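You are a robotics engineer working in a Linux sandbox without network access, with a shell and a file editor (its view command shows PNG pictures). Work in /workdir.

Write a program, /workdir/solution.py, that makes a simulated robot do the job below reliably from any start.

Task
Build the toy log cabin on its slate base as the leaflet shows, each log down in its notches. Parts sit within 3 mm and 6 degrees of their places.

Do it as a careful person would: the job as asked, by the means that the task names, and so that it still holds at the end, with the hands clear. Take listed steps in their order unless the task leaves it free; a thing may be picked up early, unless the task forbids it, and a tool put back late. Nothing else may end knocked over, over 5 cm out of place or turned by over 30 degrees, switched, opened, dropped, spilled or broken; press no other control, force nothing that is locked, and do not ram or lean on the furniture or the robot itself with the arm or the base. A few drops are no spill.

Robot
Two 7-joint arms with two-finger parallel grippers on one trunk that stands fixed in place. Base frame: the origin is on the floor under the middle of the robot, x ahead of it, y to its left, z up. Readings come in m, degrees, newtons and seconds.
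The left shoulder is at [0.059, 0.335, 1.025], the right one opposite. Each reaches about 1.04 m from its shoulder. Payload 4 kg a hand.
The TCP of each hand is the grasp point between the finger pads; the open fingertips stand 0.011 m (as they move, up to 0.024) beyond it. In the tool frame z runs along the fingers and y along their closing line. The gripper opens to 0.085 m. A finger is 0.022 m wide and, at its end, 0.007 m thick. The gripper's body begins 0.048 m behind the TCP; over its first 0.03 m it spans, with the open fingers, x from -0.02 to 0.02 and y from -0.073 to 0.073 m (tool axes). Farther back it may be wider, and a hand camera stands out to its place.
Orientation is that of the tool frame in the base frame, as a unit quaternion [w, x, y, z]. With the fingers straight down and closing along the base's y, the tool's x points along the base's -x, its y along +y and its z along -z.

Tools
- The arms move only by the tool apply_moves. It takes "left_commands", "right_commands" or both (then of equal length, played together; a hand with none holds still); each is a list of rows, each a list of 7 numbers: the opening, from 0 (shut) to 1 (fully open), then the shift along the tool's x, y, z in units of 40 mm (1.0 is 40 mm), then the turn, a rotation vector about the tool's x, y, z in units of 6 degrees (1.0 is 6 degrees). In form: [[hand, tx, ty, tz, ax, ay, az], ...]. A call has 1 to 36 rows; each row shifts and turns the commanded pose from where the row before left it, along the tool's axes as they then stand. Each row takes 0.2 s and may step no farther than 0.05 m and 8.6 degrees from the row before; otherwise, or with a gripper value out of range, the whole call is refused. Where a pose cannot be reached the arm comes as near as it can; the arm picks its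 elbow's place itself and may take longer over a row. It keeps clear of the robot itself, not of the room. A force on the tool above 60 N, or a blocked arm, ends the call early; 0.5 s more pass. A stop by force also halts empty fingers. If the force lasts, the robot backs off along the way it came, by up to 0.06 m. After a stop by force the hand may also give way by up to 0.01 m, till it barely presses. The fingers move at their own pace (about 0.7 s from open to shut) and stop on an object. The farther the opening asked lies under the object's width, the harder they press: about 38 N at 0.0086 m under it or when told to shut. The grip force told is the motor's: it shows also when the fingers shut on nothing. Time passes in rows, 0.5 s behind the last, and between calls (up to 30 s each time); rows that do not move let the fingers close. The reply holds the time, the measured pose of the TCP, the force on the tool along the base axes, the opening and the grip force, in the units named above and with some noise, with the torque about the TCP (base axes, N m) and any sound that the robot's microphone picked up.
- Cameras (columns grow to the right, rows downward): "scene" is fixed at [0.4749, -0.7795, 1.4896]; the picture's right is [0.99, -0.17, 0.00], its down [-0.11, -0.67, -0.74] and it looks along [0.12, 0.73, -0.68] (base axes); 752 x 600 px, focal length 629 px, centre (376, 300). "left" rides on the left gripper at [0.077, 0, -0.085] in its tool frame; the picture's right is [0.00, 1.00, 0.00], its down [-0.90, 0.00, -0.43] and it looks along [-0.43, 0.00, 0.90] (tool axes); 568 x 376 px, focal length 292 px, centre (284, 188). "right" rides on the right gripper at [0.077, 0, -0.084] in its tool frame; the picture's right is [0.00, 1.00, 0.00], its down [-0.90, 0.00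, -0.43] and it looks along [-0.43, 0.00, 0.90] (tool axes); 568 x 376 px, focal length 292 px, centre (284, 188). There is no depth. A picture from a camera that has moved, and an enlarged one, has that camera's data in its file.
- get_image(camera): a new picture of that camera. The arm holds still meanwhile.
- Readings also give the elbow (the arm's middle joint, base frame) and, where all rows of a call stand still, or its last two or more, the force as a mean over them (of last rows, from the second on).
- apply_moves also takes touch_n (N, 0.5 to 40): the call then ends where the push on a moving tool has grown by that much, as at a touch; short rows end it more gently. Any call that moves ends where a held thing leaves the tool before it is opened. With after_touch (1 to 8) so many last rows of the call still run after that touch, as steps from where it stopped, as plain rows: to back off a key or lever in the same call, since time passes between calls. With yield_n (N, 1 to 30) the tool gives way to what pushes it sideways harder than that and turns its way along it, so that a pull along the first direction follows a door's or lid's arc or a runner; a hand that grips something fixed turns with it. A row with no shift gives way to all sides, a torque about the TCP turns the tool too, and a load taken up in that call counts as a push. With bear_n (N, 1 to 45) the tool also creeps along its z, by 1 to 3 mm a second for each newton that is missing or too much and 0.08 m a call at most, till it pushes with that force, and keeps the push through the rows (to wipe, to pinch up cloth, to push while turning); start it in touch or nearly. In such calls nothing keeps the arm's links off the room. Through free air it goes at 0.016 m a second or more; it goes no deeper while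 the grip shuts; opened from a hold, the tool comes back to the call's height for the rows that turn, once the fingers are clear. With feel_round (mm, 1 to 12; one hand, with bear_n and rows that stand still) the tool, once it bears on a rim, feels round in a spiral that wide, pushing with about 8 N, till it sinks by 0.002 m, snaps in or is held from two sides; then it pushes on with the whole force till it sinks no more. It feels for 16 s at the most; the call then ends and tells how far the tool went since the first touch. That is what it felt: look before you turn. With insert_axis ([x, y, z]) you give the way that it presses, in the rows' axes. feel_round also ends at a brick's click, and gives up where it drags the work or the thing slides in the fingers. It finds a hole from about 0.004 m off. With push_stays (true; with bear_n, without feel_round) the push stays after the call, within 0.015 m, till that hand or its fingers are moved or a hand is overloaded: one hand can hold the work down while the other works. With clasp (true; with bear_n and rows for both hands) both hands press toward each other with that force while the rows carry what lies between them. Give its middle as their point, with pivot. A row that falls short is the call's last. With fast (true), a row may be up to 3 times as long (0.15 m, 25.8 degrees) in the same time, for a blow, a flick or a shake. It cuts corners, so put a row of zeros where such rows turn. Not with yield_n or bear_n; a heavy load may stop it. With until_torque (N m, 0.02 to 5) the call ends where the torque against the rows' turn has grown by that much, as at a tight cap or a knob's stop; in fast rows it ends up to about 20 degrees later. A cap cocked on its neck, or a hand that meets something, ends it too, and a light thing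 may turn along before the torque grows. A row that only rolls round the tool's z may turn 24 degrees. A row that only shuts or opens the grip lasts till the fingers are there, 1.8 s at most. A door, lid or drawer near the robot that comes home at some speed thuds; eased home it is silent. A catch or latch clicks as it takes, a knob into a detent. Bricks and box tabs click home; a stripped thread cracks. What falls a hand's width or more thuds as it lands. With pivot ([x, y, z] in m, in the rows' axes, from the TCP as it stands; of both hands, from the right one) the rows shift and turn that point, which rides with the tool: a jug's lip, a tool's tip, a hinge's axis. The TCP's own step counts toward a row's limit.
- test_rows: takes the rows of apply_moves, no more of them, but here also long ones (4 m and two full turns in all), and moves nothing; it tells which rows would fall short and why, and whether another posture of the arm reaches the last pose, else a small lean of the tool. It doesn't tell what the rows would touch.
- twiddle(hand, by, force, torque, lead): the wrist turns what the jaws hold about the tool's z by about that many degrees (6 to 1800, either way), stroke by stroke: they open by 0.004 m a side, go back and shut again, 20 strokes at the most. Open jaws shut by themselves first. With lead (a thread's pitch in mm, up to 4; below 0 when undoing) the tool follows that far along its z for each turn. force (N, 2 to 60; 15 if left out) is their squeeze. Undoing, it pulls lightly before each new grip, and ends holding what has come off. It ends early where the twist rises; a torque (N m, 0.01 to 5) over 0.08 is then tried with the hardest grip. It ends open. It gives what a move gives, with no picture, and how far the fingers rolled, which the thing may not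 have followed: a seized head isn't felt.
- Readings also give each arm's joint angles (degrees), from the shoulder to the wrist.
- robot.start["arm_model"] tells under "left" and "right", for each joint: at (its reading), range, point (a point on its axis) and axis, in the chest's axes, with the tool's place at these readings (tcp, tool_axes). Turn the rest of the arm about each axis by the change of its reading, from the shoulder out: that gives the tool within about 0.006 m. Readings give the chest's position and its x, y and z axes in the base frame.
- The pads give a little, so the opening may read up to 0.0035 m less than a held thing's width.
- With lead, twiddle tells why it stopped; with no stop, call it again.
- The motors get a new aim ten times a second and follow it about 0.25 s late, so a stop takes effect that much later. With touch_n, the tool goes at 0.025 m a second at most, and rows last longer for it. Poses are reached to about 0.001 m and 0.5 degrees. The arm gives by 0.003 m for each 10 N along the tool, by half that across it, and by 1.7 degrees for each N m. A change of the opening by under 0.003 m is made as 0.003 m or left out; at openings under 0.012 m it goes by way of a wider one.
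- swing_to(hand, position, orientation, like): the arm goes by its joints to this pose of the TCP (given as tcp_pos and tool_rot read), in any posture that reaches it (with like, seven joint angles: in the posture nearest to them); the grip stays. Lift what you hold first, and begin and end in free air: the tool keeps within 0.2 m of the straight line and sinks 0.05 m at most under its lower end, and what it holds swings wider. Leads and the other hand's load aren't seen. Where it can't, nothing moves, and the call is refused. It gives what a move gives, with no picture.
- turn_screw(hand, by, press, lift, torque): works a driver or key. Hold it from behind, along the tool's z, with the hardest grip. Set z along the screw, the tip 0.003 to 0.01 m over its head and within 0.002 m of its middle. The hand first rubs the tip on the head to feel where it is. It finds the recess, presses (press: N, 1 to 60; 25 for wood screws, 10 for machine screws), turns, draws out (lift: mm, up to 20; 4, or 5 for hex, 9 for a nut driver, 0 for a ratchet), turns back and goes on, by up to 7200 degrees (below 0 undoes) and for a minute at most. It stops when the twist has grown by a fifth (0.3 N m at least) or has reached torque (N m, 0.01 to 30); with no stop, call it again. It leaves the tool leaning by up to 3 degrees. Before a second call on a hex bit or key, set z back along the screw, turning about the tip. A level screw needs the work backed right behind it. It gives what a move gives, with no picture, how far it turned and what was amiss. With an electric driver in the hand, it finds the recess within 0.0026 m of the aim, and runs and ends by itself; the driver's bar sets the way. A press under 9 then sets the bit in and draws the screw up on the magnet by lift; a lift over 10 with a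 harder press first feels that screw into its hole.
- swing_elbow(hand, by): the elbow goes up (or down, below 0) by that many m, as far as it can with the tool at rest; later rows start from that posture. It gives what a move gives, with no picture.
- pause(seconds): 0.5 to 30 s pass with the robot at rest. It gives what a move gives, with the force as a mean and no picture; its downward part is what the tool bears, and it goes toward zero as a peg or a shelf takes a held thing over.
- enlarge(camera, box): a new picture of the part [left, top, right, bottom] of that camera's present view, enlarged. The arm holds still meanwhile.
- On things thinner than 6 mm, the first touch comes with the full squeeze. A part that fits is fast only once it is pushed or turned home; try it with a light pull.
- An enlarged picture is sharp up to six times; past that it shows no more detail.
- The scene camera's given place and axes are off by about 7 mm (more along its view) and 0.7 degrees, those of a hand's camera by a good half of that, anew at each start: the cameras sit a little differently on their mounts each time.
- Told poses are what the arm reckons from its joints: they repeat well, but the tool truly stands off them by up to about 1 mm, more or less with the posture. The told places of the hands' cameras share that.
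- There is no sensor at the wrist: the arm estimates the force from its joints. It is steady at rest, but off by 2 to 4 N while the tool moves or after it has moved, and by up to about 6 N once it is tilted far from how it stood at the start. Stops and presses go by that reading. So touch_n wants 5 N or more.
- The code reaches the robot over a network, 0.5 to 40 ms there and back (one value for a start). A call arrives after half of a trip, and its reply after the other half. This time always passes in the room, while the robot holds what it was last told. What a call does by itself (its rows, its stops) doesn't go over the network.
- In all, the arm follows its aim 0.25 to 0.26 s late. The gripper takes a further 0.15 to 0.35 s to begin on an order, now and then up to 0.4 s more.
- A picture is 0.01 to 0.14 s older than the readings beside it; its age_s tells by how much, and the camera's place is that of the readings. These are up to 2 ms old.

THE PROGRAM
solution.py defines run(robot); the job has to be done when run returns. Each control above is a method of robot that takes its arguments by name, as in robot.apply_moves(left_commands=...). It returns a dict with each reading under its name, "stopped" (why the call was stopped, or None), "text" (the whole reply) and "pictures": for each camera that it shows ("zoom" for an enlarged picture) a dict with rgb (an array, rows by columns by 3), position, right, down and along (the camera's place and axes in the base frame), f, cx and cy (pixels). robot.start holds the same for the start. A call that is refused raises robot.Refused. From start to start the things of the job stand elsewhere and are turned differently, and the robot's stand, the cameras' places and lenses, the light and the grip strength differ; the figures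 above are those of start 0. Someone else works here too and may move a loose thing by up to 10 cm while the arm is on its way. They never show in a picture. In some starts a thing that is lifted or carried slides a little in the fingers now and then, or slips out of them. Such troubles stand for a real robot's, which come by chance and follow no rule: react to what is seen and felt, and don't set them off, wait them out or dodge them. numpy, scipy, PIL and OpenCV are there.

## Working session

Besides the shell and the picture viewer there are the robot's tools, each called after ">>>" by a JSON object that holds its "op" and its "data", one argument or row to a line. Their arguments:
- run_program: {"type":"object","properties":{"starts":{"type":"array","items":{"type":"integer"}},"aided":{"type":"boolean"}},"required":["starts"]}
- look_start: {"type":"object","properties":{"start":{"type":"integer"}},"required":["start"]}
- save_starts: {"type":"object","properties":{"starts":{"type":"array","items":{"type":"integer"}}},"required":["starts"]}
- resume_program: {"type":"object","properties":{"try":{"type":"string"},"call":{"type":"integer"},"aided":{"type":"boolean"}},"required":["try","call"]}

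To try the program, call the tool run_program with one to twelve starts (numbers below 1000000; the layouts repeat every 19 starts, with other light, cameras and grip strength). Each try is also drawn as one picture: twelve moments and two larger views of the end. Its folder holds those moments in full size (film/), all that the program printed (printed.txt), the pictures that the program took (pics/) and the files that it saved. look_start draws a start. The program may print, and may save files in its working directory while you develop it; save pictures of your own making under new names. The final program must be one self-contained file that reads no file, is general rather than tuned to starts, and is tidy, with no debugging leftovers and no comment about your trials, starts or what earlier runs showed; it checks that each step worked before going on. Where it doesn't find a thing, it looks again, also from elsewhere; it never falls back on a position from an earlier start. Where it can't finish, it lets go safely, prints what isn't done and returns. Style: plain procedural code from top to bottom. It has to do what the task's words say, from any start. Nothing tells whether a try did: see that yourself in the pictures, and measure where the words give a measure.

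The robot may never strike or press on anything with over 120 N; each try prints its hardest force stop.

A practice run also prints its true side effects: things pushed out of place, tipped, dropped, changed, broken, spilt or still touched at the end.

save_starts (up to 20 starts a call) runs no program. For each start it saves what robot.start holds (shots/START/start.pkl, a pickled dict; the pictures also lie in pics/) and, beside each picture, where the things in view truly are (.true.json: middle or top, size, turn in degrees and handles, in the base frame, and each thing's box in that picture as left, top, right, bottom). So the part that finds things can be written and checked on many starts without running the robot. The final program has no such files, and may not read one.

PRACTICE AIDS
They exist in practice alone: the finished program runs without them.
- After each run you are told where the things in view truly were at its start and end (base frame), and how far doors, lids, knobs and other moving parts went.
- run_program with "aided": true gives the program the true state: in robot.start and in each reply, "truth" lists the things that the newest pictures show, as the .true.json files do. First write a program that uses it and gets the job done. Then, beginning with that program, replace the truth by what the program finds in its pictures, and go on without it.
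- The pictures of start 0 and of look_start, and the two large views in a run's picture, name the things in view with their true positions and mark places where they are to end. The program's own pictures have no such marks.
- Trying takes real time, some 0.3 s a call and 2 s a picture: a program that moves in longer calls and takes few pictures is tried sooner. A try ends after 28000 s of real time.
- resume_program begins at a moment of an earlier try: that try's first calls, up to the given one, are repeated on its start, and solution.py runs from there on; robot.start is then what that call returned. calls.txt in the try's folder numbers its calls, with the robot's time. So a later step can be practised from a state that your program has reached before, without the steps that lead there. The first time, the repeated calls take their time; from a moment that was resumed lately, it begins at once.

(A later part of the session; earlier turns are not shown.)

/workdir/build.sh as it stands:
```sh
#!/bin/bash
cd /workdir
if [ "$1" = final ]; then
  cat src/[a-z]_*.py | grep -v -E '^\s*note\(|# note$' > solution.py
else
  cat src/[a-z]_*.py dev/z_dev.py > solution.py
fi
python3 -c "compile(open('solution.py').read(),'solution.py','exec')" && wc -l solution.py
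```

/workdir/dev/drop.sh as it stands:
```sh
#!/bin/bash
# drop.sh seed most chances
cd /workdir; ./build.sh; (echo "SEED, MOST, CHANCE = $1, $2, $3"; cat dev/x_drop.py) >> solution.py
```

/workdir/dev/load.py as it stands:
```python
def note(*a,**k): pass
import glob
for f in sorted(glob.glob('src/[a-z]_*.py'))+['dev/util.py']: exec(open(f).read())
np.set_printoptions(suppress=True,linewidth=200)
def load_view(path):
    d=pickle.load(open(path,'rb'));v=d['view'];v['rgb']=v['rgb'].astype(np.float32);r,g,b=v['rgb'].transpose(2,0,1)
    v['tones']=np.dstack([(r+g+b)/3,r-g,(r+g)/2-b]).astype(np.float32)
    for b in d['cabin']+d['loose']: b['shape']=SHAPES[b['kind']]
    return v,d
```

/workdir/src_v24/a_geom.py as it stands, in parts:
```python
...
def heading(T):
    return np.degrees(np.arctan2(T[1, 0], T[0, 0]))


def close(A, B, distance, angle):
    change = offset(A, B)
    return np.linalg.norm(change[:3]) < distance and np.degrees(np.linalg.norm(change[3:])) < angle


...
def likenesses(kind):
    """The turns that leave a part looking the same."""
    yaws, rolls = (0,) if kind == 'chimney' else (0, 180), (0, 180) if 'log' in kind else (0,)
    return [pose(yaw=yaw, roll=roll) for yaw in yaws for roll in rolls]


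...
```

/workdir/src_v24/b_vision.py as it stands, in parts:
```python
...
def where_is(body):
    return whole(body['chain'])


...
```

```bash
cd /workdir && cat > dev/t47.py <<'E'
exec(open('dev/load.py').read())
for run in sys.argv[1:]:
    try: L=[l.split() for l in open(run+'/notes.txt')]
    except: continue
    calls=[(k,int(w[-1])) for k,w in enumerate(L) if len(w)>1 and w[1]=='~STATE']
    for (k0,c0),(k1,c1) in zip(calls,calls[1:]):
        tags=[w[1] for w in L[k0:k1]]
        if 'survey' not in tags or 'ASIDE' in tags: continue
        try: a,b=[pickle.load(open(run+'/state%04d.pkl'%c,'rb')) for c in (c0,c1)]
        except: continue
        def diff(A,B): return [p for p in A['loose'] if not any(q['kind']==p['kind'] and any(close(where_is(p)@t,where_is(q),0.004,4) for t in likenesses(p['kind'])) for q in B['loose'])]
        f=lambda p:'%s (%.2f %.2f %.3f h%d up%.2f)'%(p['kind'],*where_is(p)[:3,3],heading(where_is(p))%180,abs(where_is(p)[2,2]))
        print(run[5:],'slip' if 'LOST' in tags else 'moved',*map(f,diff(a,b)),'->',*map(f,diff(b,a)))
E
python3 dev/t47.py runs/016_* runs/020_* runs/024_* runs/028_* | cut -c1-220
```

```text
016_start1 moved roof (0.90 -0.37 0.741 h156 up1.00) -> roof (0.76 0.02 0.854 h171 up0.88)
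016_start1 moved ->
016_start10 moved stub log (0.56 0.17 0.752 h97 up1.00) -> stub log (0.61 0.20 0.753 h102 up1.00)
016_start10 moved stub log (0.55 -0.01 0.752 h91 up1.00) -> stub log (0.70 -0.02 0.792 h104 up1.00)
016_start10 moved ->
016_start10 moved roof (0.89 -0.36 0.741 h177 up1.00) -> roof (0.76 0.07 0.855 h16 up0.89) gable (0.74 -0.00 0.816 h15 up1.00) gable (0.70 0.12 0.816 h16 up1.00) short log (0.70 0.12 0.804 h15 up1.00) long log (0.68 0.05
016_start10 moved roof (0.76 0.07 0.855 h16 up0.89) gable (0.74 -0.00 0.816 h15 up1.00) short log (0.70 0.12 0.804 h15 up1.00) long log (0.68 0.05 0.816 h105 up1.00) stub log (0.66 0.11 0.794 h106 up1.00) -> long log (0.
016_start10 moved long log (0.67 0.05 0.816 h104 up1.00) stub log (0.69 -0.02 0.793 h105 up0.99) ->
016_start11 slip long log (0.75 0.35 0.751 h176 up1.00) -> long log (0.75 0.31 0.751 h175 up1.00)
016_start11 slip ->
016_start12 moved stub log (0.55 0.18 0.752 h69 up1.00) -> stub log (0.74 0.12 0.792 h74 up1.00)
016_start12 slip gable (0.77 -0.24 0.740 h179 up1.00) -> gable (0.78 -0.17 0.740 h0 up1.00)
016_start12 moved roof (0.82 -0.39 0.741 h5 up1.00) -> roof (0.80 0.04 0.854 h164 up0.89)
016_start12 moved -> gable (0.75 -0.01 0.816 h164 up1.00)
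016_start12 moved roof (0.78 0.33 0.741 h150 up1.00) -> roof (0.80 0.04 0.854 h163 up0.89)
016_start12 moved -> gable (0.75 -0.01 0.816 h164 up1.00)
016_start12 moved roof (0.78 0.33 0.741 h150 up1.00) -> roof (0.80 0.04 0.854 h164 up0.89) gable (0.78 0.11 0.816 h164 up1.00)
016_start13 moved short log (0.54 0.33 0.752 h79 up1.00) -> short log (0.53 0.28 0.752 h79 up1.00)
016_start13 slip long log (0.85 0.43 0.752 h3 up1.00) -> long log (0.75 0.27 0.752 h155 up1.00)
016_start15 moved short log (0.55 -0.25 0.752 h90 up1.00) -> short log (0.56 -0.16 0.752 h90 up1.00)
016_start15 moved long log (0.77 0.36 0.752 h8 up1.00) -> long log (0.80 0.03 0.816 h92 up1.00)
016_start15 moved long log (0.80 0.03 0.768 h91 up1.00) short log (0.75 0.09 0.780 h1 up1.00) long log (0.80 0.03 0.792 h91 up1.00) short log (0.75 0.09 0.804 h2 up1.00) long log (0.80 0.03 0.816 h91 up1.00) gable (0.75 
016_start15 moved -> long log (0.71 -0.17 0.772 h67 up0.98) short log (0.85 -0.19 0.786 h77 up0.96)
016_start15 moved long log (0.71 -0.17 0.772 h67 up0.98) short log (0.85 -0.19 0.786 h77 up0.96) -> long log (0.70 -0.15 0.769 h66 up0.97)
016_start15 moved long log (0.70 -0.15 0.769 h66 up0.97) ->
016_start16 slip short log (0.56 -0.31 0.752 h82 up1.00) -> short log (0.56 -0.34 0.752 h77 up1.00)
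016_start2 moved stub log (0.53 0.08 0.752 h85 up1.00) -> stub log (0.67 0.13 0.792 h84 up1.00)
016_start2 moved stub log (0.55 0.00 0.752 h99 up1.00) -> stub log (0.56 0.05 0.752 h99 up1.00)
016_start2 moved gable (0.77 -0.23 0.740 h3 up1.00) -> gable (0.70 -0.00 0.816 h174 up1.00)
016_start2 moved ->
016_start5 moved short log (0.56 0.34 0.751 h82 up1.00) -> short log (0.71 0.13 0.804 h177 up1.00)
016_start5 moved ->
016_start5 moved roof (0.85 -0.37 0.740 h11 up1.00) -> roof (0.75 0.07 0.854 h176 up0.89) short log (0.71 0.14 0.809 h176 up1.00) gable (0.71 0.14 0.816 h177 up1.00) gable (0.71 0.01 0.816 h176 up1.00) long log (0.66 0.0
016_start5 moved roof (0.75 0.07 0.854 h176 up0.89) short log (0.71 0.14 0.809 h176 up1.00) gable (0.71 0.01 0.816 h176 up1.00) long log (0.66 0.07 0.815 h87 up1.00) short log (0.71 0.01 0.804 h177 up0.99) -> gable (0.70
016_start5 moved stub log (0.66 0.01 0.768 h87 up1.00) -> long log (0.75 0.07 0.785 h88 up0.27)
016_start5 moved long log (0.75 0.07 0.785 h88 up0.27) -> long log (0.76 0.07 0.777 h86 up0.98) stub log (0.66 0.01 0.780 h92 up0.82)
016_start5 moved long log (0.76 0.07 0.777 h86 up0.98) stub log (0.66 0.01 0.780 h92 up0.82) -> long log (0.76 0.07 0.775 h87 up0.29) stub log (0.66 0.00 0.777 h82 up0.12)
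016_start5 moved long log (0.76 0.07 0.775 h87 up0.29) stub log (0.66 0.00 0.777 h82 up0.12) ->
016_start7 moved short log (0.78 -0.02 0.803 h19 up1.00) stub log (0.74 -0.03 0.793 h109 up1.00) stub log (0.69 0.09 0.793 h108 up1.00) short log (0.78 -0.02 0.780 h19 up1.00) -> stub log (0.70 0.09 0.792 h105 up1.00) lo
016_start7 moved stub log (0.70 0.09 0.792 h105 up1.00) long log (0.70 0.15 0.771 h165 up0.70) long log (0.81 0.10 0.805 h76 up0.99) -> long log (0.59 0.13 0.765 h65 up0.99) short log (0.71 0.16 0.753 h19 up0.23)
016_start7 moved long log (0.80 0.06 0.800 h109 up0.98) stub log (0.66 0.16 0.753 h18 up1.00) long log (0.85 0.06 0.784 h97 up0.98) long log (0.87 -0.07 0.769 h0 up0.97) -> long log (0.73 0.18 0.754 h18 up0.72) stub log 
016_start7 moved stub log (0.79 0.08 0.785 h41 up0.42) -> stub log (0.79 0.08 0.785 h46 up0.45)
016_start8 moved roof (0.71 -0.40 0.741 h7 up1.00) -> roof (0.68 0.07 0.854 h173 up0.89)
020_start25 moved stub log (0.54 0.07 0.752 h93 up1.00) -> stub log (0.56 0.13 0.752 h92 up1.00)
020_start27 moved long log (0.74 0.22 0.753 h179 up1.00) -> long log (0.76 0.25 0.753 h179 up1.00)
020_start28 slip long log (0.75 0.36 0.751 h176 up1.00) -> long log (0.73 0.30 0.751 h162 up1.00)
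020_start28 slip chimney (0.61 -0.41 0.741 h22 up1.00) -> chimney (0.61 -0.39 0.740 h0 up1.00)
020_start33 moved -> chimney (0.53 -0.42 0.741 h3 up1.00)
020_start33 moved ->
020_start33 moved ->
020_start33 moved ->
020_start33 moved ->
024_start38 moved stub log (0.55 0.07 0.753 h69 up1.00) -> stub log (0.57 0.12 0.753 h70 up1.00)
024_start39 moved long log (0.75 0.25 0.752 h0 up1.00) -> long log (0.70 0.20 0.752 h178 up1.00)
024_start41 slip short log (0.56 -0.31 0.753 h100 up1.00) -> short log (0.64 -0.16 0.753 h133 up1.00)
024_start41 slip long log (0.75 0.44 0.753 h11 up1.00) -> long log (0.70 0.26 0.753 h148 up1.00)
024_start48 moved ->
024_start48 moved ->
024_start48 moved ->
024_start48 moved ->
024_start48 moved ->
024_start48 moved ->
024_start48 moved ->
028_start50 moved long log (0.75 0.22 0.751 h2 up1.00) -> long log (0.68 0.22 0.751 h2 up1.00)
028_start50 slip ->
028_start51 slip long log (0.78 0.22 0.752 h177 up1.00) -> long log (0.77 0.22 0.753 h163 up0.71)
028_start52 moved short log (0.53 0.37 0.752 h94 up1.00) -> short log (0.55 0.29 0.752 h94 up1.00)
028_start52 slip short log (0.54 -0.26 0.752 h99 up1.00) -> short log (0.62 -0.17 0.754 h122 up1.00)
028_start53 slip short log (0.56 0.38 0.752 h94 up1.00) -> short log (0.59 0.33 0.752 h103 up1.00)
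028_start53 slip long log (0.77 0.36 0.752 h8 up1.00) -> long log (0.76 0.35 0.753 h175 up0.71)
028_start55 moved short log (0.54 -0.26 0.752 h97 up1.00) -> short log (0.62 -0.28 0.752 h98 up1.00)
028_start56 slip chimney (0.61 -0.43 0.740 h151 up1.00) -> chimney (0.62 -0.44 0.740 h152 up1.00)
028_start56 moved roof (0.70 -0.36 0.740 h179 up1.00) -> roof (0.76 -0.30 0.740 h178 up1.00)
028_start57 slip gable (0.74 -0.16 0.741 h5 up1.00) -> gable (0.74 -0.06 0.761 h157 up0.99)
028_start57 moved ->
028_start57 moved ->
028_start58 slip long log (0.84 0.35 0.752 h179 up1.00) -> long log (0.84 0.33 0.753 h176 up0.70)
```

```bash
cd /workdir && dev/drop.sh 7 3 "{'log':0.03,'gable':0.7,'roof':0.35,'chimney':0.5}"
```

```text
1681 solution.py
```

>>> {"op": "run_program", "data": {
  "starts": [1,3,5,6,8,9,10,12],
  "aided": true
}}

```text
start 1: the program ran to its end; ended at 1083 s after 534 calls; force stops 0; side effects: none; picture: runs/031_start1/film.png
truly, at the start (base frame, m): slate base middle [0.718, 0.01, 0.754], turned -99.0 degrees; long log middle [0.775, 0.437, 0.752], turned -19.0 degrees; stub log middle [0.554, 0.183, 0.752], turned -94.0 degrees; stub log middle [0.561, 0.077, 0.752], turned -110.0 degrees; short log middle [0.541, 0.363, 0.752], turned -95.0 degrees; short log middle [0.607, 0.339, 0.752], turned -87.0 degrees; long log middle [0.838, 0.351, 0.752], turned -1.0 degrees; stub log middle [0.54, -0.02, 0.752], turned -86.0 degrees; stub log middle [0.529, -0.151, 0.752], turned -97.0 degrees; short log middle [0.536, -0.307, 0.752], turned -89.0 degrees; short log middle [0.599, -0.246, 0.752], turned -90.0 degrees; long log middle [0.75, 0.298, 0.752], turned -5.0 degrees; long log middle [0.754, 0.246, 0.752],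 turned 0.0 degrees; gable middle [0.737, -0.171, 0.768], turned -5.0 degrees; gable middle [0.727, -0.232, 0.768], turned 0.0 degrees; chimney middle [0.612, -0.394, 0.811], turned -17.0 degrees
truly, at the end (base frame, m): slate base middle [0.718, 0.01, 0.754], turned -99.0 degrees; long log middle [0.765, 0.018, 0.816], turned -99.0 degrees; stub log middle [0.686, 0.096, 0.792], turned -99.0 degrees; stub log middle [0.686, 0.096, 0.768], turned -99.0 degrees; short log middle [0.731, 0.089, 0.804], turned -9.0 degrees; short log middle [0.731, 0.089, 0.78], turned -9.0 degrees; long log middle [0.676, 0.032, 0.816], turned -99.0 degrees; stub log middle [0.666, -0.032, 0.768], turned -99.0 degrees; stub log middle [0.666, -0.033, 0.792], turned -98.0 degrees; short log middle [0.71, -0.04, 0.804], turned -9.0 degrees; short log middle [0.711, -0.04, 0.78], turned -9.0 degrees; long log middle [0.765, 0.018, 0.792], turned -99.0 degrees; long log middle [0.765, 0.017, 0.768], turned -99.0 degrees; gable middle [0.731, 0.089, 0.844], turned -9.0 degrees; gable middle [0.711, -0.039, 0.844], turned 171.0 degrees; chimney middle [0.706, -0.077, 0.827], turned -99.0 degrees
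Not built in: front roof

start 3: the program ran to its end; ended at 1273 s after 635 calls; force stops 0; side effects: none; picture: runs/031_start3/film.png
truly, at the start (base frame, m): slate base middle [0.704, 0.043, 0.754], turned -84.0 degrees; long log middle [0.746, 0.441, 0.752], turned 11.0 degrees; stub log middle [0.592, 0.239, 0.752], turned -109.0 degrees; stub log middle [0.548, 0.066, 0.752], turned -84.0 degrees; short log middle [0.522, 0.322, 0.752], turned -92.0 degrees; short log middle [0.595, 0.375, 0.752], turned -89.0 degrees; long log middle [0.827, 0.351, 0.752], turned -4.0 degrees; stub log middle [0.534, -0.018, 0.752], turned -96.0 degrees; stub log middle [0.552, -0.104, 0.752], turned -86.0 degrees; short log middle [0.555, -0.308, 0.752], turned -79.0 degrees; short log middle [0.626, -0.259, 0.752], turned -86.0 degrees; long log middle [0.783, 0.282, 0.752], turned -3.0 degrees; long log middle [0.743, 0.217, 0.752], turned 0.0 degrees; gable middle [0.8, -0.145, 0.768], turned -2.0 degrees; gable middle [0.814, -0.212, 0.768], turned -13.0 degrees; chimney middle [0.606, -0.454, 0.811], turned 31.0 degrees
truly, at the end (base frame, m): slate base middle [0.704, 0.043, 0.754], turned -84.0 degrees; long log middle [0.657, 0.053, 0.816], turned -83.0 degrees; stub log middle [0.65, 0.117, 0.768], turned -83.0 degrees; stub log middle [0.65, 0.118, 0.792], turned -84.0 degrees; short log middle [0.695, 0.123, 0.78], turned -173.0 degrees; short log middle [0.695, 0.123, 0.804], turned -173.0 degrees; long log middle [0.747, 0.064, 0.816], turned -83.0 degrees; stub log middle [0.665, -0.011, 0.792], turned -84.0 degrees; stub log middle [0.665, -0.011, 0.768], turned -84.0 degrees; short log middle [0.709, -0.006, 0.804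], turned 6.0 degrees; short log middle [0.71, -0.006, 0.78], turned -174.0 degrees; long log middle [0.747, 0.064, 0.792], turned -84.0 degrees; long log middle [0.747, 0.063, 0.768], turned -83.0 degrees; gable middle [0.695, 0.123, 0.844], turned 7.0 degrees; gable middle [0.71, -0.006, 0.844], turned -173.0 degrees; chimney middle [0.714, -0.044, 0.827], turned -84.0 degrees
The cabin is built, and all parts were seen in their places.

start 5: the program ran to its end; ended at 1190 s after 591 calls; force stops 0; side effects: none; picture: runs/031_start5/film.png
truly, at the start (base frame, m): slate base middle [0.71, 0.056, 0.754], turned -93.0 degrees; long log middle [0.861, 0.434, 0.752], turned 18.0 degrees; stub log middle [0.542, 0.169, 0.752], turned -100.0 degrees; stub log middle [0.57, 0.084, 0.752], turned -84.0 degrees; short log middle [0.559, 0.343, 0.752], turned -97.0 degrees; short log middle [0.618, 0.296, 0.752], turned -89.0 degrees; long log middle [0.77, 0.337, 0.752], turned 3.0 degrees; stub log middle [0.555, -0.019, 0.752], turned -98.0 degrees; stub log middle [0.557, -0.118, 0.752], turned -92.0 degrees; short log middle [0.537, -0.245, 0.752], turned -97.0 degrees; short log middle [0.603, -0.256, 0.752], turned -98.0 degrees; long log middle [0.768, 0.275, 0.752], turned -4.0 degrees; long log middle [0.765, 0.224, 0.752], turned -1.0 degrees; gable middle [0.835, -0.138, 0.768], turned 5.0 degrees; gable middle [0.731, -0.204, 0.768], turned 0.0 degrees; chimney middle [0.547, -0.406, 0.811], turned -8.0 degrees
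truly, at the end (base frame, m): slate base middle [0.71, 0.056, 0.754], turned -93.0 degrees; long log middle [0.666, 0.073, 0.816], turned -93.0 degrees; stub log middle [0.669, 0.138, 0.792], turned -92.0 degrees; stub log middle [0.669, 0.137, 0.768], turned -92.0 degrees; short log middle [0.714, 0.136, 0.804], turned 177.0 degrees; short log middle [0.714, 0.136, 0.78], turned -2.0 degrees; long log middle [0.756, 0.069, 0.816], turned -93.0 degrees; stub log middle [0.663, 0.008, 0.768], turned -93.0 degrees; stub log middle [0.664, 0.008, 0.792], turned -93.0 degrees; short log middle [0.708, 0.006, 0.804], turned 177.0 degrees; short log middle [0.708, 0.006, 0.78], turned 177.0 degrees; long log middle [0.756, 0.069, 0.792], turned -93.0 degrees; long log middle [0.756, 0.069, 0.768], turned -93.0 degrees; gable middle [0.714, 0.136, 0.844], turned 178.0 degrees; gable middle [0.707, 0.006, 0.844], turned -3.0 degrees; chimney middle [0.707, -0.032, 0.827], turned -93.0 degrees
Not built in: front roof

start 6: the program ran to its end; ended at 783 s after 410 calls; force stops 0; side effects: none; picture: runs/031_start6/film.png
truly, at the start (base frame, m): slate base middle [0.717, 0.035, 0.754], turned -101.0 degrees; long log middle [0.734, 0.455, 0.752], turned -4.0 degrees; stub log middle [0.559, 0.196, 0.752], turned -76.0 degrees; stub log middle [0.539, 0.069, 0.752], turned -86.0 degrees; short log middle [0.557, 0.338, 0.752], turned -87.0 degrees; short log middle [0.629, 0.311, 0.752], turned -84.0 degrees; long log middle [0.807, 0.339, 0.752], turned -2.0 degrees; stub log middle [0.551, -0.018, 0.752], turned -66.0 degrees; stub log middle [0.551, -0.118, 0.752], turned -82.0 degrees; short log middle [0.55, -0.258, 0.752], turned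 -79.0 degrees; short log middle [0.615, -0.265, 0.752], turned -91.0 degrees; long log middle [0.785, 0.281, 0.752], turned -2.0 degrees; long log middle [0.78, 0.227, 0.752], turned -3.0 degrees; gable middle [0.717, -0.154, 0.768], turned 3.0 degrees; gable middle [0.754, -0.202, 0.768], turned 1.0 degrees; chimney middle [0.576, -0.39, 0.811], turned 4.0 degrees
truly, at the end (base frame, m): slate base middle [0.717, 0.035, 0.754], turned -101.0 degrees; long log middle [0.676, 0.059, 0.816], turned -101.0 degrees; stub log middle [0.689, 0.122, 0.768], turned -101.0 degrees; stub log middle [0.689, 0.122, 0.792], turned -102.0 degrees; short log middle [0.732, 0.114, 0.804], turned -11.0 degrees; short log middle [0.733, 0.114, 0.78], turned -11.0 degrees; long log middle [0.764, 0.041, 0.816], turned -101.0 degrees; stub log middle [0.663, -0.005, 0.768], turned -101.0 degrees; stub log middle [0.663, -0.004, 0.792], turned -101.0 degrees; short log middle [0.707, -0.014, 0.78], turned -11.0 degrees; short log middle [0.707, -0.013, 0.804], turned -11.0 degrees; long log middle [0.764, 0.041, 0.792], turned -101.0 degrees; long log middle [0.764, 0.041, 0.768], turned -101.0 degrees; gable middle [0.733, 0.114, 0.844], turned -12.0 degrees; gable middle [0.707, -0.014, 0.844], turned -12.0 degrees; chimney middle [0.7, -0.051, 0.827], turned -101.0 degrees
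Not built in: front roof

start 8: the program ran to its end; ended at 1220 s after 595 calls; force stops 0; side effects: none; picture: runs/031_start8/film.png
truly, at the start (base frame, m): slate base middle [0.721, 0.052, 0.754], turned -96.0 degrees; long log middle [0.75, 0.452, 0.752], turned -16.0 degrees; stub log middle [0.552, 0.182, 0.752], turned -100.0 degrees; stub log middle [0.563, 0.062, 0.752], turned -74.0 degrees; short log middle [0.548, 0.316, 0.752], turned -92.0 degrees; short log middle [0.609, 0.308, 0.752], turned -91.0 degrees; long log middle [0.844, 0.355, 0.752], turned -8.0 degrees; stub log middle [0.572, -0.032, 0.752], turned -97.0 degrees; stub log middle [0.542, -0.114, 0.752], turned -96.0 degrees; short log middle [0.564, -0.261, 0.752], turned -87.0 degrees; short log middle [0.615, -0.265, 0.752], turned -91.0 degrees; long log middle [0.78, 0.294, 0.752], turned -1.0 degrees; long log middle [0.743, 0.223, 0.752], turned 0.0 degrees; gable middle [0.763, -0.147, 0.768], turned 11.0 degrees; gable middle [0.728, -0.218, 0.768], turned 7.0 degrees; chimney middle [0.57, -0.424, 0.811], turned 18.0 degrees
truly, at the end (base frame, m): slate base middle [0.721, 0.052, 0.754], turned -96.0 degrees; long log middle [0.677, 0.072, 0.816], turned -96.0 degrees; stub log middle [0.685, 0.137, 0.768], turned -96.0 degrees; short log middle [0.729, 0.132, 0.804], turned -6.0 degrees; short log middle [0.73, 0.132, 0.78], turned -6.0 degrees; long log middle [0.767, 0.062, 0.816], turned -96.0 degrees; long log middle [0.767, 0.063, 0.792], turned -96.0 degrees; long log middle [0.767, 0.062, 0.768], turned -96.0 degrees; gable middle [0.729, 0.131, 0.844], turned -7.0 degrees; gable middle [0.715, 0.002, 0.844], turned 173.0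 degrees; chimney middle [0.712, -0.035, 0.827], turned -97.0 degrees; roof panel middle [0.683, 0.071, 0.86], turned -97.0 degrees; roof panel middle [0.761, 0.063, 0.861], turned -97.0 degrees
The cabin is built, and all parts were seen in their places.

start 9: the program ran to its end; ended at 1109 s after 535 calls; force stops 0; side effects: none; picture: runs/031_start9/film.png
truly, at the start (base frame, m): slate base middle [0.703, 0.011, 0.754], turned -94.0 degrees; long log middle [0.798, 0.438, 0.752], turned -14.0 degrees; stub log middle [0.529, 0.17, 0.752], turned -92.0 degrees; stub log middle [0.551, 0.06, 0.752], turned -92.0 degrees; short log middle [0.54, 0.314, 0.752], turned -95.0 degrees; short log middle [0.609, 0.263, 0.752], turned -90.0 degrees; long log middle [0.747, 0.362, 0.752], turned -3.0 degrees; stub log middle [0.553, -0.035, 0.752], turned -92.0 degrees; stub log middle [0.562, -0.119, 0.752], turned -91.0 degrees; short log middle [0.535, -0.256, 0.752], turned -96.0 degrees; short log middle [0.616, -0.262, 0.752], turned -82.0 degrees; long log middle [0.785, 0.296, 0.752], turned 5.0 degrees; long log middle [0.759, 0.2, 0.752], turned -5.0 degrees; gable middle [0.753, -0.163, 0.768], turned -2.0 degrees; gable middle [0.737, -0.222, 0.768], turned -4.0 degrees; chimney middle [0.607, -0.409, 0.811], turned 22.0 degrees
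truly, at the end (base frame, m): slate base middle [0.703, 0.011, 0.754], turned -94.0 degrees; long log middle [0.659, 0.03, 0.816], turned -94.0 degrees; stub log middle [0.654, -0.035, 0.768], turned -94.0 degrees; short log middle [0.709, 0.091, 0.804], turned 175.0 degrees; short log middle [0.709, 0.091, 0.78], turned -4.0 degrees; long log middle [0.749, 0.023, 0.816], turned -94.0 degrees; stub log middle [0.654, -0.034, 0.792], turned -94.0 degrees; short log middle [0.699, -0.038, 0.804], turned 175.0 degrees; short log middle [0.699, -0.038, 0.78], turned -4.0 degrees; long log middle [0.749, 0.022, 0.792], turned -94.0 degrees; long log middle [0.749, 0.022, 0.768], turned -95.0 degrees; gable middle [0.709, 0.091, 0.844], turned -4.0 degrees; gable middle [0.699, -0.038, 0.844], turned 175.0 degrees; chimney middle [0.696, -0.076, 0.827], turned -94.0 degrees; roof panel middle [0.664, 0.029, 0.86], turned -95.0 degrees; roof panel middle [0.743, 0.023, 0.861], turned -95.0 degrees
The cabin is built, and all parts were seen in their places.

start 10: the program ran to its end; ended at 865 s after 430 calls; force stops 0; side effects: none; picture: runs/031_start10/film.png
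truly, at the start (base frame, m): slate base middle [0.723, 0.042, 0.754], turned -74.0 degrees; long log middle [0.84, 0.429, 0.752], turned -14.0 degrees; stub log middle [0.559, 0.17, 0.752], turned -83.0 degrees; stub log middle [0.539, 0.068, 0.752], turned -75.0 degrees; short log middle [0.552, 0.311, 0.752], turned -96.0 degrees; short log middle [0.634, 0.354, 0.752], turned -87.0 degrees; long log middle [0.78, 0.344, 0.752], turned 5.0 degrees; stub log middle [0.549, -0.014, 0.752], turned -89.0 degrees; stub log middle [0.53, -0.116, 0.752], turned -100.0 degrees; short log middle [0.557, -0.257, 0.752], turned -84.0 degrees; short log middle [0.617, -0.299, 0.752], turned -90.0 degrees; long log middle [0.767, 0.284, 0.752], turned -1.0 degrees; long log middle [0.765, 0.224, 0.752], turned -1.0 degrees; gable middle [0.753, -0.169, 0.768], turned 4.0 degrees; gable middle [0.763, -0.226, 0.768], turned -1.0 degrees; chimney middle [0.552, -0.426, 0.811], turned 8.0 degrees
truly, at the end (base frame, m): slate base middle [0.723, 0.042, 0.754], turned -74.0 degrees; long log middle [0.676, 0.044, 0.816], turned -74.0 degrees; stub log middle [0.658, 0.107, 0.768], turned -74.0 degrees; stub log middle [0.659, 0.106, 0.792], turned -74.0 degrees; short log middle [0.702, 0.118, 0.78], turned -164.0 degrees; short log middle [0.702, 0.119, 0.804], turned -164.0 degrees; long log middle [0.762, 0.068, 0.816], turned -74.0 degrees; stub log middle [0.693, -0.019, 0.792], turned -74.0 degrees; stub log middle [0.693, -0.018, 0.768], turned -75.0 degrees; short log middle [0.737, -0.006, 0.804], turned -164.0 degrees; short log middle [0.737, -0.007, 0.78], turned -165.0 degrees; long log middle [0.763, 0.068, 0.792], turned -74.0 degrees; gable middle [0.702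, 0.119, 0.844], turned 16.0 degrees; gable middle [0.737, -0.006, 0.844], turned 16.0 degrees; chimney middle [0.747, -0.043, 0.827], turned -74.0 degrees; roof panel middle [0.681, 0.046, 0.861], turned -75.0 degrees
The cabin is built, and all parts were seen in their places.

start 12: the program ran to its end; ended at 1194 s after 586 calls; force stops 0; side effects: none; picture: runs/031_start12/film.png
truly, at the start (base frame, m): slate base middle [0.758, 0.036, 0.754], turned -106.0 degrees; long log middle [0.765, 0.401, 0.752], turned -5.0 degrees; stub log middle [0.545, 0.175, 0.752], turned -111.0 degrees; stub log middle [0.563, 0.076, 0.752], turned -105.0 degrees; short log middle [0.568, 0.341, 0.752], turned -91.0 degrees; short log middle [0.615, 0.347, 0.752], turned -89.0 degrees; long log middle [0.765, 0.348, 0.752], turned 2.0 degrees; stub log middle [0.547, -0.013, 0.752], turned -71.0 degrees; stub log middle [0.54, -0.113, 0.752], turned -91.0 degrees; short log middle [0.542, -0.263, 0.752], turned -85.0 degrees; short log middle [0.614, -0.304, 0.752], turned -85.0 degrees; long log middle [0.751, 0.271, 0.752], turned 0.0 degrees; long log middle [0.749, 0.221, 0.752], turned 3.0 degrees; gable middle [0.735, -0.174, 0.768], turned -2.0 degrees; gable middle [0.773, -0.236, 0.768], turned -1.0 degrees; chimney middle [0.608, -0.439, 0.811], turned -9.0 degrees
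truly, at the end (base frame, m): slate base middle [0.758, 0.036, 0.754], turned -106.0 degrees; long log middle [0.806, 0.038, 0.816], turned -106.0 degrees; stub log middle [0.737, 0.124, 0.792], turned -105.0 degrees; stub log middle [0.736, 0.125, 0.768], turned -105.0 degrees; short log middle [0.78, 0.113, 0.804], turned -15.0 degrees; short log middle [0.78, 0.112, 0.78], turned -15.0 degrees; long log middle [0.719, 0.062, 0.816], turned 74.0 degrees; long log middle [0.805, 0.038, 0.768], turned 74.0 degrees; long log middle [0.805, 0.038, 0.792], turned 74.0 degrees; gable middle [0.78, 0.113, 0.844], turned 165.0 degrees; gable middle [0.744, -0.012, 0.844], turned -17.0 degrees; chimney middle [0.734, -0.049, 0.827], turned -107.0 degrees; roof panel middle [0.724, 0.061, 0.861], turned -106.0 degrees; roof panel middle [0.8, 0.039, 0.861], turned -106.0 degrees
The cabin is built, and all parts were seen in their places.
```

```bash
cd /workdir; ls; wc -l src/*.py; dev/brief.sh 031_start1 031_start5 031_start6 2>&1 | cut -c1-220 | tail -80
```

```text
build.sh
dev
pics
runs
shots
solution.py
src
src_v14
src_v16
src_v21
src_v24
start0
  214 src/a_geom.py
  208 src/b_vision.py
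  214 src/c_motion.py
  245 src/d_find.py
  269 src/e_survey.py
  165 src/f_plan.py
  295 src/g_build.py
 1610 total
== 031_start1
431 PLAN right gable right 0.8 [6.
     443 LOST test gable 2 10 [ 0.72 -0.2   0.83  9.96 -0.08 -1.69]
     444 LOST 0.0386
     494 survey {} 0.7398
494 PLAN right gable right 0.8 [6.
     516 LOST test gable 7 10 [ 0.71 -0.04  0.89  9.72 -1.44 -8.85]
     517 LOST 0.0386
     567 survey {'gable': 1} 0.7398
     592 UNTWIST [44.2, 48.0, 48.1, 81.0, 139.1, -47.9, -169.4] [ 0.68 -0.15  0.89 20.   -0.   -0.  ]
     607 STRAY gable [ 0.97  0.97  0.97  0.97  0.44  0.43 -0.58] 0.97 [704.3 -139.4 753.7 89.8 -9.1 -8.9] #58
607 PLAN right gable right 25.6 [6.
     626 ASIDE gable [580.1 -216.6 753.4 59.5 82.6 82.8]
     681 survey {} 0.7398
681 PLAN right gable right 26.8 [6.
     709 ASIDE gable [716.2 -2.0 828.8 3.7 44.4 165.6]
     762 survey {'gable': 1} 0.7398
     789 STRAY gable [ 0.9   0.87  0.88 -0.69  0.33  0.29 -0.64] 0.79 [716.0 -3.3 821.8 -0.1 -0.6 170.4] #61
869 PLAN front roof right 1.4 [6.
     884 LOST test roof 15 16 [ 0.6   0.04  0.95 42.43 -6.66 -8.82]
     885 LOST 0.0242
     934 survey {'roof': 1} 0.7398
     963 STRAY roof [0.45 0.99 0.99 0.99 0.45 0.45 0.27] 1.00 [552.9 39.4 755.8 -2.5 180.0 -0.0] #77
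     963 PLAN front roof
    1012 survey {} 0.7399
    1012 PLAN front roof
    1070 survey {} 0.7398
    1070 PLAN front roof
    1083 END cpu 145
== 031_start5
287 PLAN upper left short log left
     305 stopped stopped in row 8 (left hand): the held thing left the tool; the commanded pose is now the measured one
     305 LOST 0.0
     355 survey {} 0.7395
484 PLAN left gable right 3.2 [6.
     503 LOST test gable 10 13 [ 0.7   0.14  0.89 29.69 -1.24 -2.41]
     504 LOST 0.038
     555 survey {'gable': 1} 0.7396
     583 STRAY gable [ 0.95  0.95  0.95  0.95 -0.77  0.17 -0.64] 0.95 [732.5 112.1 840.7 -89.7 6.2 -6.5] #55
583 PLAN left gable left 27.6 [6.
     597 LOST test gable 4 22 [  0.72   0.16   0.88   7.35  -2.04 -28.58]
     598 LOST 0.0688
     646 survey {'gable': 1} 0.7396
     672 STRAY gable [ 0.95  0.95  0.95  0.95 -0.74  0.31 -0.66] 0.96 [726.5 119.6 840.7 -89.4 10.0 -10.2] #57
672 PLAN left gable left 27.6 [6.
     692 ASIDE gable [676.5 284.0 754.4 -43.1 99.8 -99.0]
     748 survey {} 0.7398
748 PLAN left gable left 26.5 [6.
     775 ASIDE gable [711.5 97.1 829.3 -0.9 -46.9 171.4]
     830 survey {'gable': 1} 0.7396
     856 STRAY gable [ 0.87  0.86  0.86  0.39  0.3   0.37 -0.55] 0.87 [709.8 97.7 821.7 -0.4 -0.3 178.0] #60
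942 PLAN back roof right 8.7 [6.
     959 LOST test roof 9 16 [ 0.68 -0.06  0.96 35.09 -3.48 -4.55]
     960 LOST 0.0239
    1012 survey {'roof': 1} 0.7398
    1036 STRAY roof [ 0.74  0.63  0.85 -0.34 -0.32 -0.67 -0.8 ] 0.83 [715.5 -83.6 822.5 70.3 -2.6 -3.7] #76
    1068 PLAN front roof
    1118 survey {} 0.7399
    1118 PLAN front roof
    1176 survey {} 0.7397
    1176 PLAN front roof
    1190 END cpu 174
== 031_start6
481 PLAN back roof right 8.8 [6.
     487 pre 0.14 tool [-0.7 -1.7 0.8 -0.3 0.1 0.1] part [-0.5 0.4 0.8 0.0 -0.0 -0.5] #68
     538 survey {} 0.7406
538 PLAN back roof right 8.9 [6.
     561 LOST test roof 6 16 [ 0.76 -0.17  0.89 42.92 -1.37 -3.96]
     562 LOST 0.0241
     611 survey {'roof': 1} 0.7407
     636 STRAY roof [0.92 0.96 0.96 0.93 0.96 0.93 0.2 ] 0.99 [777.2 -188.3 754.3 -174.5 6.1 -0.3] #70
     664 PLAN front roof
     713 survey {} 0.7408
     713 PLAN front roof
     771 survey {} 0.7409
     771 PLAN front roof
     783 END cpu 104
```

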